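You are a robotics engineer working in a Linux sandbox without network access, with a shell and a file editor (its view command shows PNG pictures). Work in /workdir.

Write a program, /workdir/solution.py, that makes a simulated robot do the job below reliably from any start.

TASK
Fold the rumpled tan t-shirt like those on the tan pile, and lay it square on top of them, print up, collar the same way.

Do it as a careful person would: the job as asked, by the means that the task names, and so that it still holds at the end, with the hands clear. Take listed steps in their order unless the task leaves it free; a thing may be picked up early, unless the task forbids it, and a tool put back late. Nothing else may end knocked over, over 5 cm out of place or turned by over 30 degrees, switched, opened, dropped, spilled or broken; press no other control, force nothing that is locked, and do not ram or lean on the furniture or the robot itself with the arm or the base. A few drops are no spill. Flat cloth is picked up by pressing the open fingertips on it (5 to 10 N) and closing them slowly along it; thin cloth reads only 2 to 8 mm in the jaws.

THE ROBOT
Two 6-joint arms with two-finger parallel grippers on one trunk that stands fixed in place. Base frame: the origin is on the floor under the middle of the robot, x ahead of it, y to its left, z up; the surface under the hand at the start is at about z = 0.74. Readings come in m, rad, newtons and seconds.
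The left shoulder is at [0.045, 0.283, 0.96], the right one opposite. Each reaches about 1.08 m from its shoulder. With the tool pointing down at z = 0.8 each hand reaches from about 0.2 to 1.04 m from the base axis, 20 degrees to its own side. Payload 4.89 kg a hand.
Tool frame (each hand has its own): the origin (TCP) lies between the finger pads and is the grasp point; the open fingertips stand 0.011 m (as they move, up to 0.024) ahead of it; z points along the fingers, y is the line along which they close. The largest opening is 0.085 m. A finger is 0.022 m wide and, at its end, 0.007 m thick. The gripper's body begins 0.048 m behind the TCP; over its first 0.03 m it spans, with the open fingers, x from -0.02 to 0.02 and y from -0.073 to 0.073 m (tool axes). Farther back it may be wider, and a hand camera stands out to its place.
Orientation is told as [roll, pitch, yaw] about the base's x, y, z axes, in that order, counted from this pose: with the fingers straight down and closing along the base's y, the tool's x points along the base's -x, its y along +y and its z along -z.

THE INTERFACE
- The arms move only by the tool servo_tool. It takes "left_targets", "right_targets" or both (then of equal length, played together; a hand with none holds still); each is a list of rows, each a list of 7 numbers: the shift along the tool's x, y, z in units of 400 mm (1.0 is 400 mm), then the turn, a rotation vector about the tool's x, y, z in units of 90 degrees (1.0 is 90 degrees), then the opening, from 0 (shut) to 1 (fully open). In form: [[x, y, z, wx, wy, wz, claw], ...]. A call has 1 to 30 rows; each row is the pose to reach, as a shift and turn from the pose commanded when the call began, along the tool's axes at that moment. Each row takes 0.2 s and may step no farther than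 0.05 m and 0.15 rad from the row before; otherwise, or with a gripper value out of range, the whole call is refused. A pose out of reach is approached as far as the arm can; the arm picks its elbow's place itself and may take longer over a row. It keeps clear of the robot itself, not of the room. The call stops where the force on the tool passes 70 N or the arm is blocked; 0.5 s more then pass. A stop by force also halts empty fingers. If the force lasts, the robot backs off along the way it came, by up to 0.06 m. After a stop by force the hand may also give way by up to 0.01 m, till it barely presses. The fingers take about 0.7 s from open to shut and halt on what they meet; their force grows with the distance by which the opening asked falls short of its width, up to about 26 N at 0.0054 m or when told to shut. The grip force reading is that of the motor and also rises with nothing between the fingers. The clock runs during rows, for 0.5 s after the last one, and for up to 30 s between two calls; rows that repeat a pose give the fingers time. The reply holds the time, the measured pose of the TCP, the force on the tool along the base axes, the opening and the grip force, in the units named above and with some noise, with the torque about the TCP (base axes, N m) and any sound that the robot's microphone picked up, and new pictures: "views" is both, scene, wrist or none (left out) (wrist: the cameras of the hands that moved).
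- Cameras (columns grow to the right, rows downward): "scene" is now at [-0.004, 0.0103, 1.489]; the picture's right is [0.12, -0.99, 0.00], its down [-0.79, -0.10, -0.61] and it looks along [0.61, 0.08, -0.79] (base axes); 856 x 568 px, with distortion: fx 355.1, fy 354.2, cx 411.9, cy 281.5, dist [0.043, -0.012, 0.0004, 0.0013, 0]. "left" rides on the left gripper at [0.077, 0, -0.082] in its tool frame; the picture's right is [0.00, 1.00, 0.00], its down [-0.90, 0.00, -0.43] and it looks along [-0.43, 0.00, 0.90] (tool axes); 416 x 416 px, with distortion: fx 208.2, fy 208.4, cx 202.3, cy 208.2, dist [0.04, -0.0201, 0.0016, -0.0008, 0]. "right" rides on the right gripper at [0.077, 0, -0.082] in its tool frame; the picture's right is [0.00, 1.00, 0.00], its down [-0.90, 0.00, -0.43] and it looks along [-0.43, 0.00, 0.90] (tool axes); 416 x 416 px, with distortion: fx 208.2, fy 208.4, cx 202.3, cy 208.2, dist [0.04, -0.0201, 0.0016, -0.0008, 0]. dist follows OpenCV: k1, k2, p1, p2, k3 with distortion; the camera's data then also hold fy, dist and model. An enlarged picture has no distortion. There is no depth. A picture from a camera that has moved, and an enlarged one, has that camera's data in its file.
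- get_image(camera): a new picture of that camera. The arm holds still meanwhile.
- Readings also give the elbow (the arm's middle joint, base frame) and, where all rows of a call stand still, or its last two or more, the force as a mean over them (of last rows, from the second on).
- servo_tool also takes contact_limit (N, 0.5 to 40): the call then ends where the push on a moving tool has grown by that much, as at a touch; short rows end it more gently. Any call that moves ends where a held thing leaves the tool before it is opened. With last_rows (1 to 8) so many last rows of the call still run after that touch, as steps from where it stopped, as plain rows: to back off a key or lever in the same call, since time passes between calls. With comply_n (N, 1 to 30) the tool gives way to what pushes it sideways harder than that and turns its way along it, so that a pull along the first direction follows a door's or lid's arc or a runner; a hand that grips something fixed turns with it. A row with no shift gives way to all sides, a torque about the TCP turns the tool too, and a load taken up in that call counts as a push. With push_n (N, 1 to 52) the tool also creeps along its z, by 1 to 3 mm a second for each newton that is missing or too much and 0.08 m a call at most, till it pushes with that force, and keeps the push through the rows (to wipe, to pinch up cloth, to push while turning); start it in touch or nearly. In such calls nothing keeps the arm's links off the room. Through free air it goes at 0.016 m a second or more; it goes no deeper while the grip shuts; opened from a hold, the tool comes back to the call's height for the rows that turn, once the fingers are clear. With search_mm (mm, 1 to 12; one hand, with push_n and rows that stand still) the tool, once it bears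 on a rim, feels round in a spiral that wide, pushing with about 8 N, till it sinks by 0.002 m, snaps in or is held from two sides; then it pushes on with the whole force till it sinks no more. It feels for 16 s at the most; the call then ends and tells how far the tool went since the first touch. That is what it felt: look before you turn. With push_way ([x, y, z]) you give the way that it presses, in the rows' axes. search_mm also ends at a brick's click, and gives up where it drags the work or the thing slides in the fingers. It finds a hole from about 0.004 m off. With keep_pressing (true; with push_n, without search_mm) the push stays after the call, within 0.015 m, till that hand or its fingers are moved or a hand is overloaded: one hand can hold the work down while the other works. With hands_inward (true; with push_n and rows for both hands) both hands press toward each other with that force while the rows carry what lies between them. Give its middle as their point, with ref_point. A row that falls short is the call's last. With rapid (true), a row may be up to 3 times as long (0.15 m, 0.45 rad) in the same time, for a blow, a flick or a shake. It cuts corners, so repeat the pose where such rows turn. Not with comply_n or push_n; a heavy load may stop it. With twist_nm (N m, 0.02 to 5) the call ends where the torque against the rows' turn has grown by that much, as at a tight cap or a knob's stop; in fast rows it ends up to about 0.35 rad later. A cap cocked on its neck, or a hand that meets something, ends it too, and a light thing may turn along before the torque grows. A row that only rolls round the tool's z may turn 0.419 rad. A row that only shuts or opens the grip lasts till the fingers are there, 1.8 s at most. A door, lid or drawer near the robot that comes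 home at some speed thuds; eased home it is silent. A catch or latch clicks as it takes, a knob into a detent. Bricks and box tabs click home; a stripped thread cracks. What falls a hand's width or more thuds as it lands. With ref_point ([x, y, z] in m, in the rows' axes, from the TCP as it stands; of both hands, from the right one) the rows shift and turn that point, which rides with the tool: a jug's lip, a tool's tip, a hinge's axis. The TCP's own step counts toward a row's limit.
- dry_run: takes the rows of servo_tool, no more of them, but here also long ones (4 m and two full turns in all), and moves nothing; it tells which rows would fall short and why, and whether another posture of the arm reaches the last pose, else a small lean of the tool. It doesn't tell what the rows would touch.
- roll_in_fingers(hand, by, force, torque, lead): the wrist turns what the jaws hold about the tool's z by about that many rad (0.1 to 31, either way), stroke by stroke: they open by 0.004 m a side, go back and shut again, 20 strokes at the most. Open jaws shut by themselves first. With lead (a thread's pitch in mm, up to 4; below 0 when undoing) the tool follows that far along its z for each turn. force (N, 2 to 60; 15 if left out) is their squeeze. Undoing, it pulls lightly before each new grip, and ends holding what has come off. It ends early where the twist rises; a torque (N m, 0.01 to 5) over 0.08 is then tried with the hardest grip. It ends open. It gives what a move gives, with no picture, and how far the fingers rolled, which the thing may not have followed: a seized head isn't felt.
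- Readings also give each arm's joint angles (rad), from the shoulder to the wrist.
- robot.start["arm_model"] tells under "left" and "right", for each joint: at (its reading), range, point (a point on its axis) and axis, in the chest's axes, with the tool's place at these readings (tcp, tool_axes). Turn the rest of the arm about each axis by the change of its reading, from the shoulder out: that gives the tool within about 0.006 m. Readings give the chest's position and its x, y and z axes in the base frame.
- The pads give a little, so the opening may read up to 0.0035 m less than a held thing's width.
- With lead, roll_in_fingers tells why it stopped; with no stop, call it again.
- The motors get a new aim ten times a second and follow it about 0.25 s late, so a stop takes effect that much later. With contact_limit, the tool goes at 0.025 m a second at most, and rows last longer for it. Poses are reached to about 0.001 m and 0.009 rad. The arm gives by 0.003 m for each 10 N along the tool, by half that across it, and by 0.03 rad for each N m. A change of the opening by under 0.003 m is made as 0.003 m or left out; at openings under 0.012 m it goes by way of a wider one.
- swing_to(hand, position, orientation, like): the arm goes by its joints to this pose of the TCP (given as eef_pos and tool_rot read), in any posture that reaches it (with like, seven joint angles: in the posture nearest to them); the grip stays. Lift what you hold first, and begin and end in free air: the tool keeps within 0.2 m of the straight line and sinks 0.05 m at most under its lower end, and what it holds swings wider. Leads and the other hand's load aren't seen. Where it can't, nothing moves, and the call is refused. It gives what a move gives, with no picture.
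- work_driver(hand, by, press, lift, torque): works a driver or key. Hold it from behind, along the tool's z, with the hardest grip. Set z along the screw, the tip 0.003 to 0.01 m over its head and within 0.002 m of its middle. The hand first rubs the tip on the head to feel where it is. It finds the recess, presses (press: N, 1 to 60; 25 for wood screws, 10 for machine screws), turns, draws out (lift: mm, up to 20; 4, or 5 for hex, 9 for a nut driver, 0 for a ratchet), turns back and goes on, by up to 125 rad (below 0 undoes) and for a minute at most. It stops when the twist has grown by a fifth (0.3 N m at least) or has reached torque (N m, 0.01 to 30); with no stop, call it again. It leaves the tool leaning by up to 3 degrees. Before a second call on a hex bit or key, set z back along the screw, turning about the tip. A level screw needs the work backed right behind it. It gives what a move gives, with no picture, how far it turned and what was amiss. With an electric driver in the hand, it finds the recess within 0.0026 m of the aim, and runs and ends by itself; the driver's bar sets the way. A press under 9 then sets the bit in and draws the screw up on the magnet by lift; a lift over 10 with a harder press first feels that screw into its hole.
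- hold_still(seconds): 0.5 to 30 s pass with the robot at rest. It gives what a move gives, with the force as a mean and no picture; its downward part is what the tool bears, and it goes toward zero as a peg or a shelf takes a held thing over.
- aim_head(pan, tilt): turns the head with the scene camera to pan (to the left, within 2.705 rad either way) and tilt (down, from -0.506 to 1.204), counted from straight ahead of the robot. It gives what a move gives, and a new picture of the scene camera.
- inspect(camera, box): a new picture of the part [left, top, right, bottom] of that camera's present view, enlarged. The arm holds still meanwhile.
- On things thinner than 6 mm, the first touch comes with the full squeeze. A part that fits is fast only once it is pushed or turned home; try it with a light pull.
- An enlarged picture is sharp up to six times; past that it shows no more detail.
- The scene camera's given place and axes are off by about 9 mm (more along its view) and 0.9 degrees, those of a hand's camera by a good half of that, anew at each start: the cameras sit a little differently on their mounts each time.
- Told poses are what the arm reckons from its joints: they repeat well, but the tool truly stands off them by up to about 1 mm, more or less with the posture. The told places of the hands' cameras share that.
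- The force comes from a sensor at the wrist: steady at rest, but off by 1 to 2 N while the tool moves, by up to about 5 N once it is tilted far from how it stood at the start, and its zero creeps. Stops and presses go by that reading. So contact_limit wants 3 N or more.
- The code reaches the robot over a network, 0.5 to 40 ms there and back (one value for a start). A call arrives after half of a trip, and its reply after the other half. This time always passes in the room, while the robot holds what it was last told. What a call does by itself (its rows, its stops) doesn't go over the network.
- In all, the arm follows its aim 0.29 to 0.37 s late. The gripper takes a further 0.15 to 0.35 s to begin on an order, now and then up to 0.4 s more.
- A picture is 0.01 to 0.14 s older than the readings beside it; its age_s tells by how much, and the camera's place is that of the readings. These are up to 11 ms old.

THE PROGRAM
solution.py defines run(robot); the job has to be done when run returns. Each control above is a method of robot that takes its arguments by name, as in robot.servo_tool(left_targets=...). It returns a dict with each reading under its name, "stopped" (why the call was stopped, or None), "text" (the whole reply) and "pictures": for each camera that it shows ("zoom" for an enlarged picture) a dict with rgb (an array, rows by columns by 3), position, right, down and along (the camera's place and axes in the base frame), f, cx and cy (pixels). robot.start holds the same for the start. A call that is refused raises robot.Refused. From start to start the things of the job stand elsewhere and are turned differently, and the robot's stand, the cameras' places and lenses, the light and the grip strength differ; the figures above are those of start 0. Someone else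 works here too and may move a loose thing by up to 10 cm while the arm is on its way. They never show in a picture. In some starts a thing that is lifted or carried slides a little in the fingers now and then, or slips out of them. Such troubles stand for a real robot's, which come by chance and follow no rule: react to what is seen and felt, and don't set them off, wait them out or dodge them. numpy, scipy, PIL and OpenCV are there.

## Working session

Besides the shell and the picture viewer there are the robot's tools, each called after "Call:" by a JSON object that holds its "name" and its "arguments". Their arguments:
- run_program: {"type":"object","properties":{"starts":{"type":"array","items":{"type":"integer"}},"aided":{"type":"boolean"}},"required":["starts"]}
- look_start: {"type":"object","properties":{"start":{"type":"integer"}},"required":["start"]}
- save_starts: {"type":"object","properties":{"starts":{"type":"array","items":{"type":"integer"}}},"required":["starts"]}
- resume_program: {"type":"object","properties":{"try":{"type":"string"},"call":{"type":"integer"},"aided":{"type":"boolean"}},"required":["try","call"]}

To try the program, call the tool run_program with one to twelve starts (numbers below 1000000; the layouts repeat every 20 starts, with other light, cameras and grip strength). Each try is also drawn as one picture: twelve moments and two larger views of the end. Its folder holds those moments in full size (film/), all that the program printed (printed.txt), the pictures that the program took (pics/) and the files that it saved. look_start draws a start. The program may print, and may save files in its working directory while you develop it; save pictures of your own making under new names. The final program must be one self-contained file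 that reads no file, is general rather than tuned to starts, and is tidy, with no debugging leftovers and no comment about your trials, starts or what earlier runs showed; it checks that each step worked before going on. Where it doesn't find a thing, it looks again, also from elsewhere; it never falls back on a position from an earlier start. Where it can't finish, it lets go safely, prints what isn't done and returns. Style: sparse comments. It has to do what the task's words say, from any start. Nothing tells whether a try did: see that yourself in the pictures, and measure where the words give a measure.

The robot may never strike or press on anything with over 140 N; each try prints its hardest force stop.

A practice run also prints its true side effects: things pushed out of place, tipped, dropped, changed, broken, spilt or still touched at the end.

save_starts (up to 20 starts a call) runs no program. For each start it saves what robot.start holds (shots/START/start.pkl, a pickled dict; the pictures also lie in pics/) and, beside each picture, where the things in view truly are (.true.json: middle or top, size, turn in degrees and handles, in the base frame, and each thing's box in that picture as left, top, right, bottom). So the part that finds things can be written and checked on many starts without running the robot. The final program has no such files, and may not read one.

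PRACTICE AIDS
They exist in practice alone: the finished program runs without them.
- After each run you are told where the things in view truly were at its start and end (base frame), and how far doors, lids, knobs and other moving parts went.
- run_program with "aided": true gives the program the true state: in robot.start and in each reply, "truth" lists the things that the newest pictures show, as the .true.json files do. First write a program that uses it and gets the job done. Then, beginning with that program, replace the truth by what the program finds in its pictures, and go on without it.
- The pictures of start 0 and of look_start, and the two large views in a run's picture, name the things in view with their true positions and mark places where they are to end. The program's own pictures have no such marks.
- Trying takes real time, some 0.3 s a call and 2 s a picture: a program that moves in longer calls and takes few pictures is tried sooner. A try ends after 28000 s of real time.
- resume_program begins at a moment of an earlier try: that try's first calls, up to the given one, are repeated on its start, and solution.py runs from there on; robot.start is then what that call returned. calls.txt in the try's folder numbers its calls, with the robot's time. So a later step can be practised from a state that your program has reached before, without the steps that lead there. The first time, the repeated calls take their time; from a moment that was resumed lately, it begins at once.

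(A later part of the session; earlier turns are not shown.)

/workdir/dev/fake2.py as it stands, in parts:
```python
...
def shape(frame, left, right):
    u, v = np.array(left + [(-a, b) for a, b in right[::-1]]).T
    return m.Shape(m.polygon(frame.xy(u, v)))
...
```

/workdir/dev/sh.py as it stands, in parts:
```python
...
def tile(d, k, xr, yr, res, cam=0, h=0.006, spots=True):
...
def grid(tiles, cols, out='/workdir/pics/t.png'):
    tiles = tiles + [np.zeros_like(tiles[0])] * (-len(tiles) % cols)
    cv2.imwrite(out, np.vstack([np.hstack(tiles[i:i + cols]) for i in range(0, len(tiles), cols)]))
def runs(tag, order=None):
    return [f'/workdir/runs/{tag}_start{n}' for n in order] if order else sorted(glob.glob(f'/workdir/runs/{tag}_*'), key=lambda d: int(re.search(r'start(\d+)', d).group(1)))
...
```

```bash
cd /workdir; cat dev/p_job.py dev/r7.py dev/h_dev.py dev/sh.py
```

```text
# The job.

WIDTH, LENGTH = 0.28, 0.36


def camera_over(xy, height, yaw):
    """The pose in which a hand's camera, at this height, has the place amid what it sees beside the fingers."""
    return at(xy + (0.077 - 0.1 * height) * unit(yaw), height - 0.082 - FINGERTIP), down(yaw)


class Job:
    def __init__(self, robot):
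        self.robot, self.arms = robot, Arms(robot)
        self.mounts = {camera: np.zeros(6) for camera in CAMERAS}
        self.pile = None

    def scene(self):
        picture = self.robot.inspect(camera="scene", box=self.box)["pictures"]["zoom"]
        return View("scene", picture, self.mounts["scene"])

    def views_from(self, poses):
        self.arms.travel(poses, views="wrist")
        return [View(hand, self.arms.now["pictures"][hand], self.mounts[hand]) for hand in poses]

    def survey(self):
        picture = self.robot.aim_head(pan=-0.12, tilt=0.92)["pictures"]["scene"]
        cols, rows = View("scene", picture, np.zeros(6)).pixels(vec((0.25, -0.8), (0.25, 0.55), (1.1, -0.8), (1.1, 0.55)), 0)
        size = vec(*picture["rgb"].shape[1::-1]) - 1
        self.box = np.clip([(cols.min(), rows.min()), (cols.max(), rows.max())], 0, size).astype(int).ravel().tolist()
        views = []
        for left, right in (((0.45, 0.26, 0.5, 0.0), (0.45, -0.28, 0.5, 0.0)), ((0.6, 0.16, 0.36, -1.3), (0.55, -0.3, 0.36, 1.3)),
                            ((0.65, 0.16, 0.42, -2.7), (0.62, -0.53, 0.42, 2.2)), ((0.55, 0.0, 0.33, -0.5), (0.5, -0.45, 0.36, 0.3))):
            views += self.views_from({"left": camera_over(left[:2], *left[2:]), "right": camera_over(right[:2], *right[2:])})
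            if len(views) == 2:
                views.insert(0, self.scene())
        self.mounts = fit_mounts(views)
        self.table = Table(views[0])
        self.find_pile(views)

    def find_pile(self, views):
        blocks = patches(grown(grown(self.table.cloth(views, 0.02), -0.04), 0.04), 0.05)
        if not blocks:
            raise Trouble("the pile is not in sight")
        block = max(blocks, key=lambda b: b.sum() / np.prod(cv2.minAreaRect(np.argwhere(b).astype("f4"))[1]))
        middle = PLAN[block].mean(0, dtype=float)
        above = self.views_from({"right": camera_over(middle, 0.5, QUARTER)})[0]
        self.pile = Pile(self.table, above, views, middle)

    def look(self):
        table = self.table
        x = table.near + 0.4
        self.views = self.views_from({"left": camera_over((x, table.left - 0.19), 0.5, -QUARTER),
                                      "right": camera_over((x, table.left - 0.66), 0.5, QUARTER)})
        self.views.insert(0, self.scene())
        pieces = patches(table.cloth(self.views) & ~grown(self.pile.mask, 0.03), 0.02)
        if not pieces:
            raise Trouble("the shirt is not in sight")
        self.shirt = Shape(pieces[0])
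        return self.shirt

    def collar(self, near=None):
        collar = self.shirt.collar(near)
        if not collar:
            raise Trouble("the collar is not in sight")
        return collar

    def take(self, spots, opening=0.035, **options):
        self.arms.hover(spots, opening)
        self.arms.pinch(list(spots), **options)
        if min(self.arms.gap(hand) for hand in spots) < 0.0012:
            raise Trouble("a pinch caught no cloth")

    def shoulder(self, collar, u, usual_yaw):
        inner, middle, outer = (self.shirt.edge(collar.xy(u + d, 0.1), collar.ahead) for d in (-0.015, 0, 0.015))
        return middle - 0.019 * collar.ahead, closing_along(outer - inner, usual_yaw)

    def spread(self):
        """Lifts the shirt by its shoulders and lays it out at full length, print up."""
        table, collar = self.table, self.collar()
        spots = {"left": self.shoulder(collar, V["u1"], collar.heading), "right": self.shoulder(collar, -0.13, collar.heading)}
        self.take(spots, 0.04)
        held = {hand: collar.uv(xy) for hand, (xy, _) in spots.items()}
        yaws = {hand: wrap(angle_of(axes[:, 1]) - QUARTER - collar.heading) for hand, (_, axes) in spots.items()}

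        def key(xy, height, heading, slope, tilt):
            frame, poses = Frame(xy, heading), {}
            for hand, (u, v) in held.items():
                lower = v - held["right"][1]
                tip = at(frame.xy(u - 0.008 * SIDE[hand], lower * np.cos(slope)), height - lower * np.sin(slope))
                poses[hand] = tip, turned(down(heading + yaws[hand]), flat(frame.left), -tilt)
            return poses

        goal = Frame(vec(table.near + 0.42, table.left - 0.715), np.radians(-62))
        begin = collar.xy(0, held["right"][1])
        ways = [(begin, 0.08, collar.heading, 0.3, 0.15),
                (goal.xy(0.07, 0.4), 0.36, (collar.heading + goal.heading) / 2, QUARTER, 0.4),
                (goal.xy(0, 0.6), 0.68, goal.heading, QUARTER, 0.5)]
        self.arms.move(*through(key, ways))
        ways = [(goal.xy(0, 0.57), 0.62, goal.heading, QUARTER, 0.5),
                (goal.xy(0, 0.09), 0.09, goal.heading, 0.9, 0.4),
                (goal.origin, 0.016, goal.heading, 0, 0.2)]
        self.arms.move(*through(key, ways))
        self.arms.let_go()
        return Frame(goal.xy(0, -held["right"][1]), goal.heading)

    def tauten(self):
        """Draws the left hand away until the cloth between the hands just pulls."""
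        arms = self.arms
        way = arms.tip("left") - arms.tip("right")
        way /= length(way)
        arms.stay(HANDS, 3)
        slack = (arms.force("right") - arms.force("left")) @ way / 2
        for _ in range(8):
            arms.move({"left": arms.tip("left") + 0.01 * way}, rest=2)
            if (arms.force("right") - arms.force("left")) @ way / 2 - slack > V["pull"]:
                break
        return length(arms.tip("left") - arms.tip("right"))

    def hem_corner(self, frame, side, inset, back):
        """A place by the hem's corner, so far inside the side edge and the hem."""
        corner = self.shirt.corner(side * frame.left - frame.ahead)
        hem = self.shirt.edge(corner - 0.03 * side * frame.left, -frame.ahead)
        return self.shirt.edge(hem + back * frame.ahead, side * frame.left) - inset * side * frame.left

    def turn_over(self, expected):
        """Hangs the shirt from one side and lays it print down, with that side folded in."""
        arms, table, collar = self.arms, self.table, self.collar(expected)
        body = Frame(collar.origin, expected.heading)
        u = V["u2"]
        shoulder = self.shoulder(collar, u, body.heading)[0]
        hem = self.hem_corner(body, 1, 0.016, 0.02)
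        self.take({"left": (hem, down(body.heading)), "right": (shoulder, down(body.heading))})
        span, flap = min(length(hem - shoulder), 0.585), 0.219 - u
        goal = Frame(vec(max(0.512, table.near + 0.18), table.left - 0.812), -QUARTER)

        def key(x, height, skew=flap, rise=0.0):
            y = goal.origin[1] + 0.056
            return {"left": (at((x - skew, y + np.sqrt(span**2 - skew**2 - rise**2)), height + rise), down(-QUARTER)),
                    "right": (at((x, y), height), down(-QUARTER))}

        way, top, end = (hem - shoulder) / length(hem - shoulder), table.far - 0.085, goal.origin[0] - u + 0.015
        rise = V["rise2"]
        skew = flap - rise
        arms.move({"left": at(shoulder + span * way, 0.1), "right": at(shoulder, 0.1)}, key(top - 0.1, 0.42, 0.12), key(top, 0.53, skew, rise))
        span = self.tauten()
        laid = key(end, 0.016, flap - 0.013)
        laid["left"] = laid["left"][0] + 0.025 * UP
        arms.move(key(end + 0.38 + V["drag2"], 0.39, skew, rise), key(end + 0.06 + V["drag2"] / 2, 0.06, skew, rise), laid)
        crease, y = goal.origin[0] - WIDTH / 2, laid["left"][1] - 0.006
        arms.move({"left": at((crease, y), flap - 0.01)}, {"left": at((crease + flap - 0.015, y), 0.02)}, step=0.025)
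        arms.let_go(opening=0.02, sweep={"left": vec(0, 0, 0), "right": vec(-V["sweep2"], 0, 0)})
        return goal

    def side_line(self, frame, side, stations):
        """u of the side edge as a straight line in v."""
        return np.polyfit(stations, [frame.uv(self.shirt.edge(frame.xy(0, v), side * frame.left))[0] for v in stations], 1)

    def fold_side(self, expected):
        shirt, collar = self.shirt, self.collar(expected)
        frame = Frame(collar.origin, expected.heading)
        slant, _ = self.side_line(frame, -1, np.arange(0.1, 0.63, 0.04))
        frame = Frame(collar.origin, expected.heading + np.arctan(slant))
        near = np.polyval(self.side_line(frame, -1, np.arange(0.1, 0.63, 0.04)), 0.2)
        crease = np.clip(-near, near + WIDTH - 0.006, near + WIDTH + 0.01)
        hem = self.hem_corner(frame, 1, 0.012, 0.02), down(frame.heading)
        tip = shirt.corner(frame.left + 0.3 * frame.ahead)
        sleeve = self.shoulder(frame, min(frame.uv(tip)[0] - 0.028, V["u3"]), frame.heading)
        spots = {"left": hem, "right": (sleeve[0], closing_along(sleeve[1][:, 1], -1.0))}
        self.take(spots)
        keys = [{} for _ in range(8)]
        for hand, (xy, axes) in spots.items():
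            u, v = frame.uv(xy)
            loose = u - crease - 0.0175 * abs(axes[:2, 1] @ frame.left) - 0.007
            for key, angle in zip(keys, np.linspace(0, np.pi, 9)[1:]):
                across = crease + np.cos(angle) * (u - crease if angle < QUARTER else loose)
                along = v + SIDE[hand] * V["taut3"] / 2 * np.sqrt(abs(np.sin(angle)))
                key[hand] = at(frame.xy(across, along), V["arc3"] * loose * np.sin(angle) + 0.022 * min(1, angle)), axes
        self.arms.move(*keys, step=0.03)
        self.arms.let_go()
        return frame

    def strip(self, expected, stations):
        """The frame along the middle of the folded shirt, from its collar."""
        frame = Frame(self.collar(expected).origin, expected.heading)
        slant, u = (self.side_line(frame, 1, stations) + self.side_line(frame, -1, stations)) / 2
        return Frame(frame.xy(u, 0), frame.heading + np.arctan(slant))

    def take_shoulders(self, frame, sides, yaws, slant, bite, opening, **options):
        """Pinches the two corners beside the collar; gives the corners."""
        corners, spots, inward = {}, {}, {}
        for hand, side in sides.items():
            corners[hand] = self.shirt.corner(side * frame.left + 0.7 * frame.ahead)
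            inward[hand] = -np.cos(slant) * side * frame.left - np.sin(slant) * frame.ahead
            aside = np.interp(slant, [-0.3, 0, 0.6, QUARTER], [0.011, 0.007, 0, -0.012]) * (np.sin(slant) * side * frame.left - np.cos(slant) * frame.ahead)
            spots[hand] = corners[hand] + aside + (bite - opening / 2) * inward[hand], closing_along(inward[hand], yaws[hand])
        self.take(spots, opening, towards=inward, **options)
        return corners

    def lay_down(self, outward, press, sweep):
        arms = self.arms
        if press:
            arms.stay(HANDS, 2)
            arms.press(HANDS, press, {hand: arms.force(hand)[2] for hand in HANDS})
        arms.let_go(opening=0.02, sweep={hand: flat(sweep * outward[hand]) for hand in HANDS})

    def fold_in_half(self, expected):
        """Takes the shoulders over to the corners of the hem, which brings the print on top."""
        arms = self.arms
        frame = self.strip(expected, np.arange(0.1, 0.63, 0.04))
        hems = {hand: frame.uv(self.hem_corner(frame, SIDE[hand], 0, 0.0 + 0.02)) for hand in HANDS}
        slant = V["slant4"]
        corners = self.take_shoulders(frame, SIDE, {"left": 0.5, "right": -0.5}, slant, V["bite4"], V["bite4"] + 0.007, thickness=0.006)
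        begin = {hand: frame.uv(arms.tip(hand)[:2]) for hand in HANDS}
        half = (begin["left"][0] - begin["right"][0] + V["taut4"]) / 2
        middle = (hems["left"][0] + hems["right"][0]) / 2
        keys = []
        for angle in np.linspace(0, np.pi, 11)[1:]:
            t, key = (1 - np.cos(angle)) / 2, {}
            for hand, (u, v) in begin.items():
                end = hems[hand][1] + 0.02 - (v - frame.uv(corners[hand])[1]) - V["short4"]
                yaw = frame.heading + QUARTER + SIDE[hand] * (QUARTER - slant) * (1 - 2 * V["twist4"] * angle / np.pi)
                axes = turned(down(yaw), flat(frame.ahead), -0.25 * (hand == "left") * t)
                key[hand] = at(frame.xy(SIDE[hand] * half + t * middle + (1 - t) * (begin["left"][0] + begin["right"][0]) / 2, v + t * (end - v)),
                               V["arc4"] * np.sin(angle) + 0.022 * min(1, angle)), axes
            keys.append(key)
        arms.move(*keys, step=0.035)
        goal = Frame((arms.tip("left") + arms.tip("right"))[:2] / 2 - 0.05 * frame.ahead, frame.heading + np.pi)
        self.lay_down({hand: np.cos(slant) * SIDE[hand] * frame.left - np.sin(slant) * frame.ahead for hand in HANDS}, V["press4"], V["sweep4"])
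        return goal

    def stack(self, expected):
        """Takes all layers at the corners beside the collar and lays the shirt on the pile."""
        arms, pile = self.arms, self.pile
        frame = Frame((self.shirt.collar(expected) or expected).origin, expected.heading)
        slant = V["slant5"]
        corners = self.take_shoulders(frame, SIDE, {"left": frame.heading + np.pi - slant, "right": frame.heading + slant}, slant, V["bite5"], V["bite5"] + 0.007, force=V["f5"], thickness=0.01)
        begin = (arms.tip("left") + arms.tip("right"))[:2] / 2
        half = (length(arms.tip("left") - arms.tip("right")) + V["taut5"]) / 2
        v = 0.04 + frame.uv(begin)[1] - frame.uv((corners["left"] + corners["right"]) / 2)[1]
        hang = LENGTH - v

        def key(xy, height, heading, slant_left, tilt):
            travel, yaws = Frame(xy, heading), {"left": np.pi - slant_left, "right": slant}
            return {hand: (at(travel.xy(SIDE[hand] * half, 0), height),
                           turned(down(heading + yaws[hand]), flat(travel.ahead), -SIDE[hand] * tilt)) for hand in HANDS}

        top, heading = pile.frame, wrap(frame.heading)
        out = top.xy(half, v) - ARM_BASE["left"][:2]
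        top = Frame(top.origin - out * max(0, 1 - 1.088 / length(out)), top.heading)
        ways = [(begin, 0.04, heading, slant, 0),
                (frame.xy(0, 0.2), 0.22, heading - 0.15, slant, 0),
                (frame.xy(0, 0.33), hang + 0.04, heading - 0.5, slant, 0.1),
                (top.xy(0.3, LENGTH - 0.08), hang + pile.height + 0.06, top.heading + 0.3, slant / 2, 0.4),
                (top.xy(0, LENGTH + 0.005), hang + pile.height + 0.04, top.heading, 0, 0.6)]
        arms.move(*through(key, ways), limit=0.8)
        ways = [(top.xy(0, LENGTH + 0.005), hang + pile.height, top.heading, 0, 0.6),
                (top.xy(0, v + 0.05), pile.height + 0.06, top.heading, 0, V["tilt5"]),
                (top.xy(0, v), pile.height + 0.02, top.heading, 0, V["tilt5"])]
        arms.move(*through(key, ways), step=0.03, limit=0.802)
        self.lay_down({"left": top.left, "right": np.sin(slant) * top.ahead - np.cos(slant) * top.left}, 0, V["sweep5"])

    def look_at_pile(self):
        middle = self.pile.frame.xy(0, LENGTH / 2)
        self.views = self.views_from({"left": camera_over((0.55, 0.2), 0.5, -QUARTER), "right": camera_over(middle, 0.45, QUARTER)})[1:]
        self.views += self.views_from({"right": camera_over(middle + (0.1, 0.45), 0.5, 0)})
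        self.views.insert(0, self.scene())


def through(key, ways, parts=5):
    keys = [key(*ways[0])]
    for a, b in zip(ways, ways[1:]):
        keys += [key(*(x + t * (y - x) for x, y in zip(a, b))) for t in np.arange(1, parts + 1) / parts]
    return keys


ORDER = [0, 1, 2, 3, 4, 8, 13, 15, 5, 12, 19, 10]
OPTIONS = dict(
    u1=(0.19,), pull=(1.2, 2.0), u2=(0.15, 0.15, 0.156), rise2=(0, 0, 0.04, 0.04), drag2=(0.03, 0.03, 0.03, 0.03, 0.05, 0.05, 0.05, 0.05), sweep2=(0.025, 0.025, 0.025, 0, 0),
    u3=(0.275, 0.29, 0.26), taut3=(0.012, 0.024), arc3=(0.35, 0.35, 0.5, 0.5),
    slant4=(0.0, 0.0, 0.6, 0.6, 0.3, -0.25, -0.25, 0.6, 0.0, 0.0, 0.2, 1.4), twist4=(1, 0, 1, 0, 1, 1, 0.5, 1, 0.5, 1, 1, 1),
    bite4=(0.028, 0.028, 0.028, 0.028, 0.028, 0.028, 0.028, 0.021, 0.021, 0.021, 0.021, 0.021), taut4=(0.004, 0.004, 0.004, 0.004, 0.004, 0.012, 0.012, 0.012, 0.012, 0.004, 0.012, 0.012), short4=(0.004,),
    arc4=(0.22, 0.22, 0.22, 0.14, 0.14), press4=(0, 2), sweep4=(0.03, 0.03, 0.03, 0.0, 0.03),
    slant5=(0.0, 0.6, 0.2, 0.0, 0.6, 0.9, 0.0, 0.6, 0.0, 0.0, 0.0, 0.0), bite5=(0.035, 0.035, 0.028, 0.042), f5=(10,), taut5=(0.004, 0.012), tilt5=(0.5,), sweep5=(0.03,))


def run(robot):
    n = ORDER.index(layout(robot))
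    V.update({k: v[n % len(v)] for k, v in OPTIONS.items()})
    log(V)
    job = Job(Spy(robot))
    try:
        job.survey()
        p = job.pile
        log("PILE", p.height, p.size, p.frame.origin, p.frame.heading, "TABLE", job.table.near, job.table.far, job.table.left)
        job.look()
        frame = job.spread()
        for step in (job.turn_over, job.fold_side, job.fold_in_half, job.stack):
            job.look()
            frame = step(frame)
        job.look(how=Job.look_at_pile)
    except Trouble as e:
        print("trouble", e)
        log("TROUBLE", e)


# ---- dev harness ----
import pickle, time, traceback
KEYS = {0: 0.5077, 1: 0.6649, 2: 0.5792, 3: 0.5861, 4: 0.5961, 5: 0.5382, 6: 0.5582, 7: 0.5989, 8: 0.5277, 9: 0.5854, 10: 0.5611, 11: 0.5457, 12: 0.6034, 13: 0.6743, 14: 0.6708, 15: 0.5381, 16: 0.6681, 17: 0.5246, 18: 0.5241, 19: 0.6138}
V = {}
T0 = time.time()


def log(*a):
    with open("log.txt", "a") as f:
        print(*a, file=f)


class Spy:
    def __init__(self, robot):
        self.robot, self.start, self.Refused, self.n, self.last = robot, robot.start, robot.Refused, 0, robot.start

    def __getattr__(self, name):
        def call(**k):
            stack = [f.name for f in traceback.extract_stack()[:-1] if f.name not in ("play", "run", "<module>", "call")][-4:]
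            if name == "servo_tool" and "views" not in k and stack[-1] == "move" and stack[-2] in FILM:
                k["views"] = "scene"
            r = self.last = getattr(self.robot, name)(**k)
            self.n += 1
            if name == "servo_tool":
                log(f"{self.n} {'/'.join(stack[-3:])} t={r['time_s']:.1f} real={time.time()-T0:.0f}", *[
                    f"| {h[0]} {np.round(r[h+'_eef_pos'], 3).tolist()} F={r[h+'_ft_force']} o={r[h+'_opening']*1000:.1f} g={r[h+'_grip_force']}" for h in HANDS], r["stopped"] or "", *[l for l in r.get("text", "").splitlines() if "short" in l or "reach" in l or "clear" in l][:2])
            return r
        return call


FILM = ("spread", "turn_over", "fold_side", "fold_in_half", "stack")
plain_look, plain_take = Job.look, Job.take


def look(self, *a, how=plain_look, **k):
    try:
        return how(self, *a, **k)
    finally:
        self.looks = getattr(self, "looks", -1) + 1
        pickle.dump({"views": [(v.camera, dict(v.picture)) for v in self.views], "mounts": self.mounts, "truth": self.robot.last.get("truth")}, open(f"look_{self.looks}.pkl", "wb"))
        log(f"LOOK {self.looks} after call {self.robot.n}", [{k: t[k] for k in ("corners", "own_corners", "neck", "top_z")} for t in self.robot.last.get("truth", []) if t["name"] == "tan t-shirt"])


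def take(self, spots, *a, **k):
    log(f"SPOTS {self.looks}", [[*np.round(xy, 4).tolist(), round(float(angle_of(axes[:, 1])), 2)] for xy, axes in spots.values()])
    return plain_take(self, spots, *a, **k)


plain_fit = fit_mounts


def fit_mounts(views):
    pickle.dump([(v.camera, dict(v.picture)) for v in views], open("survey.pkl", "wb"))
    return plain_fit(views)


Job.look, Job.take = look, take


def layout(robot):
    return min(KEYS, key=lambda n: abs(KEYS[n] - robot.start["left_eef_pos"][0]))
import sys, glob, os, re, pickle, ast
exec(open('/workdir/dev/p_base.py').read() + open('/workdir/dev/p_see.py').read())
OFF = {5: (.05, -.05), 9: (.05, -.05), 6: (.05, 0), 10: (0, .05), 11: (0, -.05), 12: (.1, .1), 18: (.1, .05), 19: (.1, 0), 7: (.1, 0)}
def views(d, k):
    L = pickle.load(open(f'{d}/look_{k}.pkl', 'rb'))
    return [View(c, p, L['mounts'][c]) for c, p in L['views']]
def tile(d, k, xr, yr, res, cam=0, h=0.006, spots=True):
    n = int(re.search(r'start(\d+)', d).group(1)) % 20; off = np.array(OFF.get(n, (0, 0)))
    X, Y = np.meshgrid(np.arange(xr[1], xr[0], -res), np.arange(yr[1], yr[0], -res), indexing='ij')
    cells = (np.dstack([X, Y]) + off).astype('f4')
    if not os.path.exists(f'{d}/look_{k}.pkl'): return np.zeros(X.shape + (3,), 'u1')
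    im = views(d, k)[cam].plan(h, cells)[0][..., ::-1].astype('f4')
    im = np.clip(im * min(2, 200 / np.percentile(im[..., 1], 90)), 0, 255).astype('u1')
    px = lambda p: tuple(((np.array([xr[1], yr[1]]) + off - p) / res)[::-1].round().astype(int).tolist())
    for line in open(d + '/log.txt') if spots else ():
        if line.startswith(f'SPOTS {k} '):
            for x, y, a in ast.literal_eval(line.split(' ', 2)[2]):
                cv2.line(im, px(vec(x, y) - .0175 * unit(a)), px(vec(x, y) + .0175 * unit(a)), (0, 0, 255), 1)
    if yr[0] < -.6 and h > .02:
        cv2.rectangle(im, px(off + (.516 + .186, -.563 + .143)), px(off + (.516 - .186, -.563 - .143)), (255, 255, 0), 1)
    cv2.putText(im, f"{os.path.basename(d).replace('_start', ' ')} #{k}", (4, im.shape[0] - 5), 0, .5, (255, 255, 255))
    return im
def grid(tiles, cols, out='/workdir/pics/t.png'):
    tiles = tiles + [np.zeros_like(tiles[0])] * (-len(tiles) % cols)
    cv2.imwrite(out, np.vstack([np.hstack(tiles[i:i + cols]) for i in range(0, len(tiles), cols)]))
def runs(tag, order=None):
    return [f'/workdir/runs/{tag}_start{n}' for n in order] if order else sorted(glob.glob(f'/workdir/runs/{tag}_*'), key=lambda d: int(re.search(r'start(\d+)', d).group(1)))
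ORDER = [0, 1, 2, 3, 4, 8, 13, 15, 5, 12, 19, 10]
```

```bash
cd /workdir; cat dev/fake2.py; ls runs/007_start0 runs/007_start0/film runs/007_start0/pics | head -80; cat runs/007_start0/log.txt | cut -c1-260 | tail -50
```

```text
import sys, pickle, os, numpy as np, importlib.util, types
sys.path.insert(0, '/workdir/dev')
from scipy.spatial.transform import Rotation as Rot
import kin
spec = importlib.util.spec_from_file_location('sol', '/workdir/solution.py'); m = importlib.util.module_from_spec(spec); spec.loader.exec_module(m)
OFF = {5: (.05, -.05), 9: (.05, -.05), 6: (.05, 0), 10: (0, .05), 11: (0, -.05), 12: (.1, .1), 18: (.1, .05), 19: (.1, 0), 7: (.1, 0)}
VERB = '-v' in sys.argv
class Fake:
    Refused = RuntimeError
    def __init__(self, n):
        self.start = pickle.load(open(f'/workdir/shots/{n}/start.pkl', 'rb')); self.s = dict(self.start); self.n = 0
        self.P = {h: (np.array(self.s[h+'_eef_pos']), kin.ori()) for h in kin.HANDS}; self.q6 = {}
    def servo_tool(self, **k):
        self.n += 1; rows = {}; self.s = dict(self.s)
        for h in kin.HANDS:
            t = k.get(h + '_targets')
            if t:
                p, R = self.P[h]; rows[h] = [(p + R @ np.array(r[:3]) * .4, R @ Rot.from_rotvec(np.array(r[3:6]) * np.pi / 2).as_matrix()) for r in t]
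                for a, b in zip([(p, R)] + rows[h], rows[h]):
                    if np.linalg.norm(a[0]-b[0]) > .0485 or Rot.from_matrix(a[1].T @ b[1]).magnitude() > .14: print('  STEP', self.n, h, np.linalg.norm(a[0]-b[0]), Rot.from_matrix(a[1].T @ b[1]).magnitude())
                n = len(t); self.s[h+'_opening'] = max(t[-1][6] * .085, .004)
        worst = (9,); st = q6 = 0; q5 = 9; lean = 0; mn = 9
        for i in range(n):
            for h in rows: self.P[h] = rows[h][i]
            L = {h: kin.links(h, *self.P[h]) for h in kin.HANDS}
            worst = min(worst, kin.clear(L['left'][0], L['right'][0]) + (i,)); st = max(st, *[L[h][1] for h in L]); q6 = max(q6, *[abs(L[h][2]) for h in L])
            mn = min(mn, *[L[h][1] for h in L]); q5 = min(q5, *[np.sin(L[h][3]) for h in L])
        import traceback
        where = '/'.join([f.name for f in traceback.extract_stack() if f.name not in ('play', 'run', '<module>', 'call', 'servo_tool', 'move', 'travel', 'wrapped')][-2:])
        if VERB or worst[0] < 0.02 or st > 0.806 or q6 > 2.85 or q5 < .4 or mn < .19: print(f'  {self.n} {where} n={n} clear {worst[0]:.3f} {worst[1:]} st {mn:.3f}..{st:.3f} q6 {q6:.2f} sinq5 {q5:.2f}', *[f'{self.P[h][0].round(2)} {np.degrees(np.arccos(min(1,-self.P[h][1][2,2]))):.0f}' for h in kin.HANDS])
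        self.s['time_s'] += n * .2 + .5
        for h in kin.HANDS:
            p, R = self.P[h]
            self.s[h+'_ft_force'] = [0, 0, k.get('push_n', 0)]
            self.s[h+'_eef_pos'] = list(p); self.s[h+'_tool_rot'] = list(Rot.from_matrix(R @ kin.DOWN).as_euler('xyz'))
        if 'tauten' in where:
            self.pull = getattr(self, 'pull', 0) + .35; self.s['right_ft_force'] = [0, self.pull**2, 0]
        return self.s
    def aim_head(self, **k): return self.s
    def inspect(self, **k): return {'pictures': {'zoom': self.start['pictures']['scene']}}
TOP = [(0, .018), (.04, .014), (.06, .009), (.079, 0), (.088, .01), (.098, .019), (.125, .032), (.14, .037)]
FULL = TOP + [(.205, .07), (.36, .19), (.29, .3), (.235, .27), (.235, .688)]
def shape(frame, left, right):
    u, v = np.array(left + [(-a, b) for a, b in right[::-1]]).T
    return m.Shape(m.polygon(frame.xy(u, v)))
os.makedirs('/tmp/fake', exist_ok=True); os.chdir('/tmp/fake')
import json
for n in map(int, [a for a in sys.argv[1:] if a != '-v']):
    d = np.array(OFF.get(n, (0, 0))); print('start', n, d)
    t = [t for t in json.load(open(f'/workdir/shots/{n}/pics/000_scene.true.json'))['things'] if t['name'] == 'tan t-shirt'][0]
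    a, c = np.array(t['own_corners'][2:4]); yaw = np.arctan2(-(c - a)[0], (c - a)[1]) - 0.045
    table = types.SimpleNamespace(near=.27+d[0], far=.977+d[0], left=.437+d[1], right=-.762+d[1], cloth=lambda *a, **k: state['shape'].mask, tone=lambda v, h: (state['shape'].mask * 1., state['shape'].mask | True))
    pile = types.SimpleNamespace(height=.037, size=[.272, .349], frame=m.Frame(d + (.696, -.563), 0.02), mask=m.polygon(d + [(.34, -.7), (.69, -.7), (.69, -.43), (.34, -.43)]))
    state = {'shape': shape(m.Frame(np.array(t['neck'][:2]) + .017 * m.unit(yaw), yaw), FULL[:-1] + [(.2, .35)], FULL[:-1] + [(.2, .35)])}
    m.fit_mounts = lambda views: {c: np.zeros(6) for c in m.CAMERAS}; m.Table = lambda v: table
    def find_pile(self, *a): self.views_from({"right": m.camera_over(d + (.516, -.563), 0.5, np.pi/2)}); self.pile = pile
    m.Job.find_pile = find_pile
    if not hasattr(m, 'orig'): m.orig = {k: getattr(m.Job, k) for k in m.FILM}
    S = TOP + [(.14, .688)]; Q = TOP + [(.14, .36)]
    for name, (l, r) in zip(m.FILM, ((FULL, FULL), (FULL, S), (S, S), (Q, Q))):
        def wrapped(self, *a, name=name, l=l, r=r):
            f = m.orig[name](self, *a); state['shape'] = shape(f, l, r); return f
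        setattr(m.Job, name, wrapped)
    f = Fake(n); m.run(f); print('  time', round(f.s['time_s']), 'calls', f.n)
runs/007_start0:
calls.txt
film
film.png
log.txt
look_0.pkl
look_1.pkl
look_2.pkl
look_3.pkl
look_4.pkl
look_5.pkl
pics
printed.txt
solution.py
survey.pkl

runs/007_start0/film:
00_0s.png
01_13s.png
02_27s.png
03_46s.png
04_69s.png
05_83s.png
06_90s.png
07_113s.png
08_132s.png
09_161s.png
10_180s.png
11_197s.png

runs/007_start0/pics:
000_left.json
000_left.png
000_right.json
000_right.png
000_scene.json
000_scene.png
001_scene.json
001_scene.png
002_left.json
002_left.png
002_right.json
002_right.png
003_zoom.json
003_zoom.png
004_left.json
004_left.png
004_right.json
004_right.png
006_left.json
006_left.png
006_right.json
006_right.png
007_left.json
007_left.png
007_right.json
007_right.png
009_right.json
009_right.png
011_left.json
011_left.png
011_right.json
011_right.png
012_zoom.json
012_zoom.png
019_scene.json
019_scene.png
020_scene.json
020_scene.png
023_left.json
023_left.png
023_right.json
023_right.png
025_zoom.json
025_zoom.png
032_scene.json
032_scene.png
043_scene.json
043_scene.png
044_scene.json
23 pinch/grip/stay t=69.0 real=601 | l [0.532, 0.341, 0.766] F=[1.4, -0.6, 7.8] o=4.3 g=7.2 | r [0.81, -0.182, 0.767] F=[-1.3, -0.1, 7.8] o=3.5 g=25.7 
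24 _run_code/turn_over/move t=73.0 real=665 | l [0.819, 0.262, 1.288] F=[0.1, -0.3, -0.5] o=4.1 g=6.0 | r [0.885, -0.321, 1.286] F=[-1.5, 0.7, -0.4] o=3.2 g=25.2 
25 turn_over/tauten/stay t=74.3 real=676 | l [0.819, 0.262, 1.288] F=[0.1, -0.3, -0.4] o=4.1 g=5.5 | r [0.885, -0.321, 1.286] F=[-1.1, 0.9, -0.6] o=3.2 g=26.2 
26 turn_over/tauten/move t=75.7 real=689 | l [0.818, 0.271, 1.288] F=[0.7, -0.6, 0.0] o=4.1 g=5.7 | r [0.885, -0.321, 1.286] F=[-1.2, 0.9, -0.2] o=3.2 g=25.6 
27 turn_over/tauten/move t=77.0 real=700 | l [0.816, 0.281, 1.288] F=[0.9, 0.1, -0.3] o=4.1 g=5.3 | r [0.885, -0.321, 1.286] F=[-1.3, 1.1, -0.6] o=3.2 g=25.8 
28 turn_over/tauten/move t=78.2 real=713 | l [0.815, 0.291, 1.288] F=[0.7, -0.7, -0.2] o=4.1 g=5.6 | r [0.885, -0.321, 1.286] F=[-1.0, 0.8, -0.5] o=3.2 g=25.5 
29 turn_over/tauten/move t=79.6 real=727 | l [0.814, 0.301, 1.287] F=[0.7, -1.0, -0.1] o=4.1 g=5.4 | r [0.885, -0.321, 1.286] F=[-1.1, 1.0, -0.8] o=3.2 g=25.3 
30 turn_over/tauten/move t=80.9 real=738 | l [0.813, 0.312, 1.288] F=[0.8, -1.2, -0.1] o=4.1 g=6.0 | r [0.885, -0.321, 1.286] F=[-1.2, 1.4, -0.5] o=3.2 g=25.6 
31 turn_over/tauten/move t=82.2 real=750 | l [0.811, 0.321, 1.288] F=[0.5, -1.7, 0.0] o=4.1 g=5.4 | r [0.885, -0.321, 1.286] F=[-1.3, 1.6, -0.4] o=3.2 g=26.2 
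32 turn_over/tauten/move t=83.5 real=762 | l [0.81, 0.331, 1.288] F=[0.9, -2.7, -0.3] o=4.1 g=5.5 | r [0.885, -0.32, 1.286] F=[-1.3, 3.0, -0.3] o=3.2 g=25.9 
33 _run_code/turn_over/move t=87.8 real=827 | l [0.322, 0.327, 0.803] F=[0.5, -1.4, -0.2] o=4.1 g=5.2 | r [0.377, -0.322, 0.78] F=[0.0, 1.7, 0.0] o=3.2 g=25.2 
34 _run_code/turn_over/move t=89.5 real=855 | l [0.426, 0.325, 0.782] F=[-0.3, -0.7, 0.4] o=4.1 g=5.8 | r [0.377, -0.321, 0.78] F=[0.4, 1.1, -0.2] o=3.2 g=25.4 
35 let_go/grip/stay t=90.8 real=873 | l [0.426, 0.325, 0.782] F=[-0.3, 0.1, 0.0] o=20.0 g=0.1 | r [0.377, -0.321, 0.78] F=[-0.4, 0.2, -0.5] o=20.3 g=0.0 
36 turn_over/let_go/move t=93.2 real=891 | l [0.425, 0.325, 0.872] F=[0.3, 0.1, -0.6] o=20.0 g=0.1 | r [0.351, -0.322, 0.87] F=[-0.2, 0.3, -0.6] o=20.3 g=0.0 
37 look/views_from/travel t=99.1 real=900 | l [0.674, 0.219, 1.159] F=[0.1, 0.4, 0.0] o=20.0 g=0.0 | r [0.675, -0.198, 1.159] F=[-0.7, 0.0, -1.0] o=20.3 g=0.0 
LOOK 2 after call 38 [{'corners': [[0.366, -0.328, 0.753], [0.851, -0.208, 0.741], [0.743, 0.315, 0.752], [0.372, 0.33, 0.755]], 'own_corners': [[0.431, 0.328, 0.757], [0.735, 0.316, 0.742], [0.841, -0.217, 0.741], [0.544, -0.175, 0.745]], 'neck': [0.499, -0.3
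SPOTS 2 [[0.7338, 0.2941, 0.02], [0.771, -0.2453, 0.45]]
39 take/hover/travel t=104.3 real=908 | l [0.733, 0.293, 0.832] F=[0.1, -0.1, 0.2] o=34.8 g=0.1 | r [0.77, -0.245, 0.833] F=[-0.2, 0.1, 0.1] o=35.1 g=0.1 
40 take/pinch/move t=106.0 real=917 | l [0.733, 0.293, 0.767] F=[-0.1, 0.3, 0.1] o=34.8 g=0.1 | r [0.77, -0.245, 0.767] F=[-0.4, 0.3, 0.9] o=35.1 g=0.4 
41 pinch/press/stay t=107.3 real=932 | l [0.734, 0.294, 0.765] F=[-1.2, 0.0, 9.7] o=35.7 g=1.5 | r [0.77, -0.245, 0.766] F=[-1.4, -0.4, 7.8] o=35.7 g=0.3 
42 pinch/grip/stay t=113.0 real=1024 | l [0.733, 0.294, 0.766] F=[-1.4, 0.4, 7.9] o=2.9 g=25.6 | r [0.77, -0.245, 0.767] F=[-1.9, 0.5, 8.2] o=6.4 g=4.0 
43 _run_code/fold_side/move t=115.8 real=1066 | l [0.539, 0.291, 0.781] F=[0.7, -0.1, 0.3] o=2.9 g=25.7 | r [0.518, -0.25, 0.782] F=[0.3, 0.1, -0.3] o=3.5 g=25.4 
44 let_go/grip/stay t=117.3 real=1084 | l [0.539, 0.291, 0.781] F=[0.2, 0.2, 0.1] o=24.9 g=0.0 | r [0.518, -0.249, 0.782] F=[0.2, 0.4, -0.4] o=24.9 g=0.0 
45 fold_side/let_go/move t=118.8 real=1095 | l [0.539, 0.291, 0.87] F=[0.1, 0.2, -0.3] o=24.9 g=0.1 | r [0.518, -0.249, 0.872] F=[-0.2, 0.6, -0.5] o=24.9 g=0.0 
46 look/views_from/travel t=123.8 real=1101 | l [0.675, 0.219, 1.158] F=[-0.1, 0.1, -0.1] o=24.9 g=0.0 | r [0.674, -0.197, 1.158] F=[0.1, 0.2, -0.3] o=24.9 g=0.0 
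LOOK 3 after call 47 [{'corners': [[0.372, -0.327, 0.752], [0.629, -0.329, 0.755], [0.635, 0.322, 0.745], [0.374, 0.33, 0.755]], 'own_corners': [[0.433, 0.328, 0.757], [0.538, 0.304, 0.765], [0.576, -0.258, 0.751], [0.548, -0.171, 0.745]], 'neck': [0.504, -0.3
SPOTS 3 [[0.617, -0.3203, -3.1], [0.3842, -0.3155, 0.05]]
48 take/hover/travel t=131.6 real=1109 | l [0.617, -0.315, 0.832] F=[0.2, 0.5, 0.2] o=34.8 g=0.0 | r [0.383, -0.314, 0.833] F=[0.1, 0.5, -0.4] o=34.8 g=0.0 
49 take/pinch/move t=134.3 real=1127 | l [0.616, -0.315, 0.77] F=[0.6, 0.2, 0.9] o=34.8 g=0.0 | r [0.383, -0.315, 0.77] F=[0.3, 0.2, 0.1] o=34.8 g=0.0 
50 pinch/press/stay t=135.6 real=1142 | l [0.616, -0.316, 0.768] F=[-0.3, 1.3, 6.4] o=35.1 g=0.6 | r [0.384, -0.315, 0.765] F=[-0.2, 0.2, 7.0] o=35.1 g=1.2 
51 take/take/pinch t=137.8 real=1172 | l [0.605, -0.317, 0.769] F=[0.0, 0.0, 8.0] o=11.9 g=2.4 | r [0.393, -0.314, 0.766] F=[-1.1, -0.1, 8.4] o=12.5 g=0.8 
52 pinch/grip/stay t=143.5 real=1267 | l [0.606, -0.317, 0.769] F=[0.4, 1.4, 7.9] o=4.1 g=25.7 | r [0.395, -0.314, 0.767] F=[0.8, -0.1, 7.9] o=5.2 g=6.1 
53 _run_code/fold_in_half/move t=149.7 real=1390 | l [0.615, 0.312, 0.776] F=[0.3, 0.3, 0.7] o=3.5 g=26.0 | r [0.395, 0.324, 0.78] F=[0.3, 0.3, 0.6] o=4.9 g=5.1 
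54 let_go/grip/stay t=151.1 real=1410 | l [0.615, 0.312, 0.776] F=[-0.1, 0.2, 0.3] o=19.7 g=0.0 | r [0.395, 0.324, 0.78] F=[0.2, 0.8, 0.2] o=20.0 g=0.1 
55 lay_down/let_go/move t=153.4 real=1441 | l [0.652, 0.314, 0.865] F=[0.0, -0.1, -0.4] o=19.7 g=0.1 | r [0.365, 0.323, 0.87] F=[-0.3, 0.3, 0.0] o=20.0 g=0.0 
56 look/views_from/travel t=157.3 real=1447 | l [0.675, 0.219, 1.158] F=[0.6, 0.1, -0.5] o=19.7 g=0.0 | r [0.675, -0.196, 1.161] F=[0.0, 0.1, -0.1] o=20.0 g=0.1 
LOOK 4 after call 57 [{'corners': [[0.622, 0.01, 0.774], [0.64, 0.319, 0.757], [0.353, 0.32, 0.763], [0.357, 0.027, 0.757]], 'own_corners': [[0.438, 0.33, 0.755], [0.543, 0.309, 0.751], [0.596, 0.109, 0.749], [0.359, 0.139, 0.742]], 'neck': [0.497, 0.344, 0.74
SPOTS 4 [[0.3768, 0.3207, 0.05], [0.6217, 0.3132, -3.1]]
58 take/hover/travel t=161.4 real=1453 | l [0.377, 0.322, 0.834] F=[0.4, 0.0, -0.3] o=42.3 g=0.1 | r [0.623, 0.309, 0.831] F=[0.3, 0.9, 0.0] o=42.0 g=0.1 
59 take/pinch/move t=163.1 real=1466 | l [0.377, 0.322, 0.773] F=[0.2, 0.7, 0.4] o=42.3 g=0.1 | r [0.623, 0.308, 0.775] F=[0.6, -0.6, 0.0] o=42.0 g=0.0 
60 pinch/press/stay t=164.4 real=1491 | l [0.377, 0.321, 0.768] F=[0.2, 0.5, 6.9] o=42.9 g=1.0 | r [0.624, 0.31, 0.77] F=[0.2, -2.1, 8.4] o=42.3 g=1.9 
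61 take/take/pinch t=167.0 real=1559 | l [0.391, 0.322, 0.77] F=[-0.6, 0.5, 14.8] o=11.9 g=1.2 | r [0.611, 0.31, 0.771] F=[2.1, -1.1, 10.2] o=12.5 g=2.1 
62 pinch/grip/stay t=172.7 real=1741 | l [0.392, 0.322, 0.77] F=[0.7, 0.3, 10.4] o=6.7 g=11.6 | r [0.611, 0.31, 0.772] F=[-0.6, -0.8, 10.5] o=4.9 g=25.9 
63 _run_code/stack/move t=180.1 real=1901 | l [0.328, -0.439, 1.143] F=[0.8, 0.0, 0.8] o=4.9 g=25.4 | r [0.33, -0.69, 1.139] F=[1.5, -0.1, -0.5] o=4.3 g=26.2 
64 _run_code/stack/move t=185.0 real=1998 | l [0.64, -0.434, 0.81] F=[-0.1, -0.5, 2.8] o=4.9 g=25.8 | r [0.647, -0.681, 0.813] F=[1.5, -0.4, 1.1] o=4.3 g=25.5 
65 let_go/grip/stay t=187.2 real=2029 | l [0.639, -0.434, 0.809] F=[0.8, 0.0, 2.3] o=20.0 g=0.0 | r [0.647, -0.681, 0.813] F=[1.1, -0.4, 0.3] o=20.3 g=0.1 
66 lay_down/let_go/move t=189.5 real=2048 | l [0.635, -0.386, 0.892] F=[0.6, 0.3, 1.2] o=20.0 g=0.0 | r [0.648, -0.725, 0.899] F=[1.3, 0.0, 0.2] o=20.3 g=0.2 
67 look_at_pile/views_from/travel t=193.4 real=2054 | l [0.552, 0.174, 1.159] F=[0.2, -0.1, -0.1] o=20.0 g=0.2 | r [0.511, -0.529, 1.107] F=[-0.4, -0.1, -0.2] o=20.3 g=0.0 
68 look_at_pile/views_from/travel t=196.9 real=2058 | l [0.552, 0.174, 1.159] F=[-0.1, 0.4, 0.1] o=20.0 g=0.1 | r [0.637, -0.11, 1.159] F=[0.2, 0.4, -0.4] o=20.3 g=0.0 
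LOOK 5 after call 69 [{'corners': [[0.356, -0.717, 0.815], [0.665, -0.687, 0.787], [0.648, -0.423, 0.794], [0.335, -0.442, 0.798]], 'own_corners': [[0.647, -0.501, 0.781], [0.636, -0.6, 0.79], [0.447, -0.678, 0.788], [0.456, -0.455, 0.787]], 'neck': [0.667, -0
```

```bash
cd /workdir; python -c "
exec(open('dev/sh.py').read())
R=runs('007',[0,2,4,15])
grid([tile(d,3,(0.26,0.76),(-0.44,0.39),0.0011) for d in R],2)
"
```

```text
(no output)
```

View /workdir/pics/t.png

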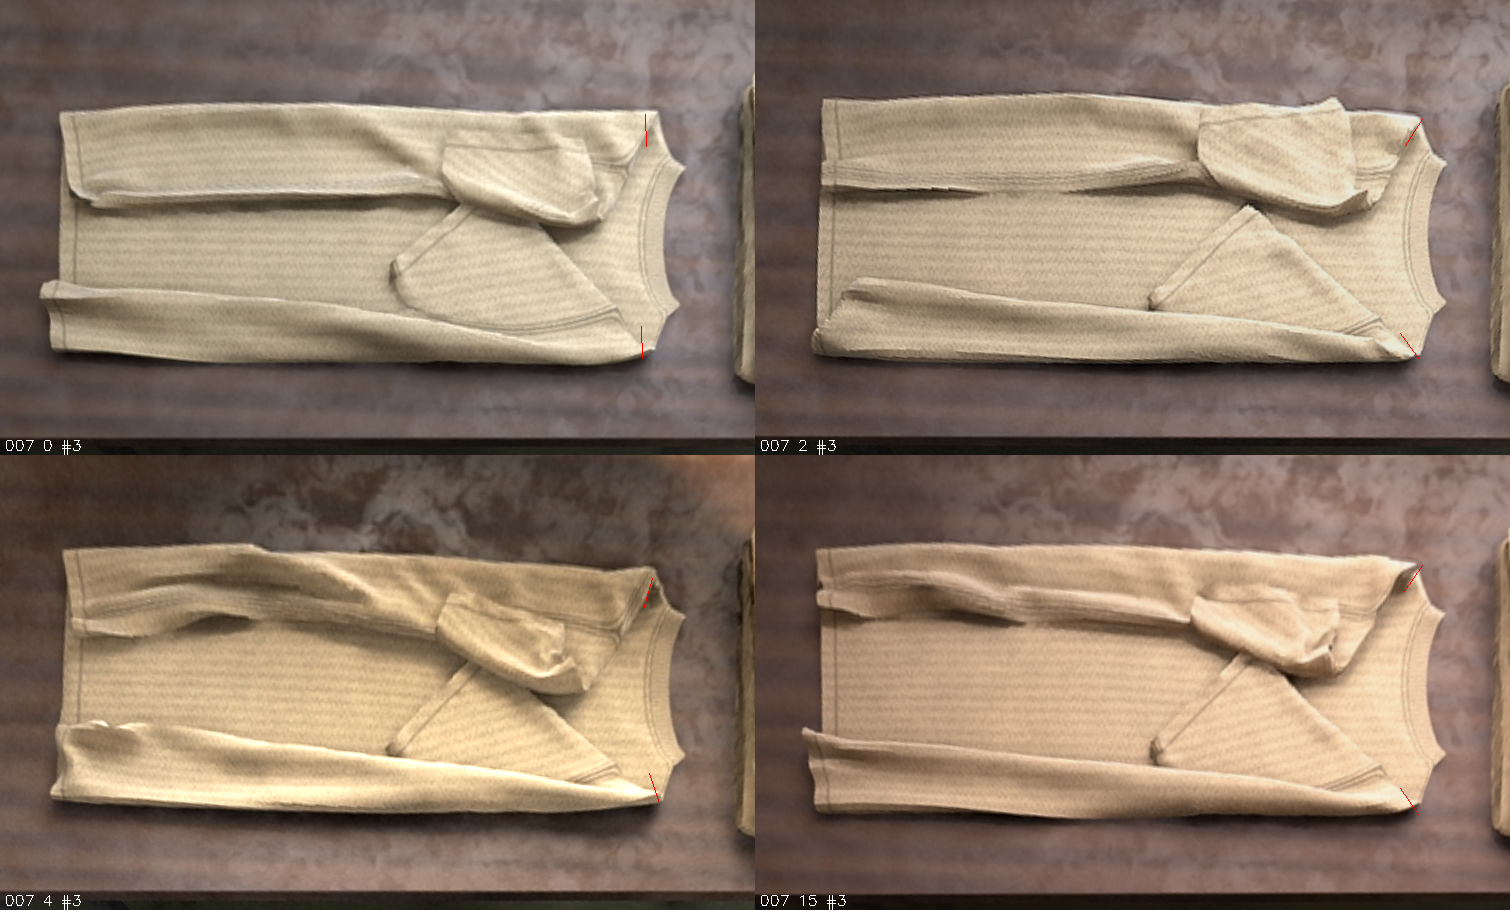

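```bash
cd /workdir; python -c "
exec(open('dev/sh.py').read())
R=runs('007',[0,2,4,15])
a=[tile(d,4,(0.26,0.72),(-0.07,0.39),0.0011) for d in R]
b=[tile(d,5,(0.28,0.74),(-0.8,-0.34),0.0011,1,0.06) for d in R]
b=[cv2.resize(x,a[0].shape[1::-1]) for x in b]
grid(a+b,4)
"
```

```text
(no output)
```

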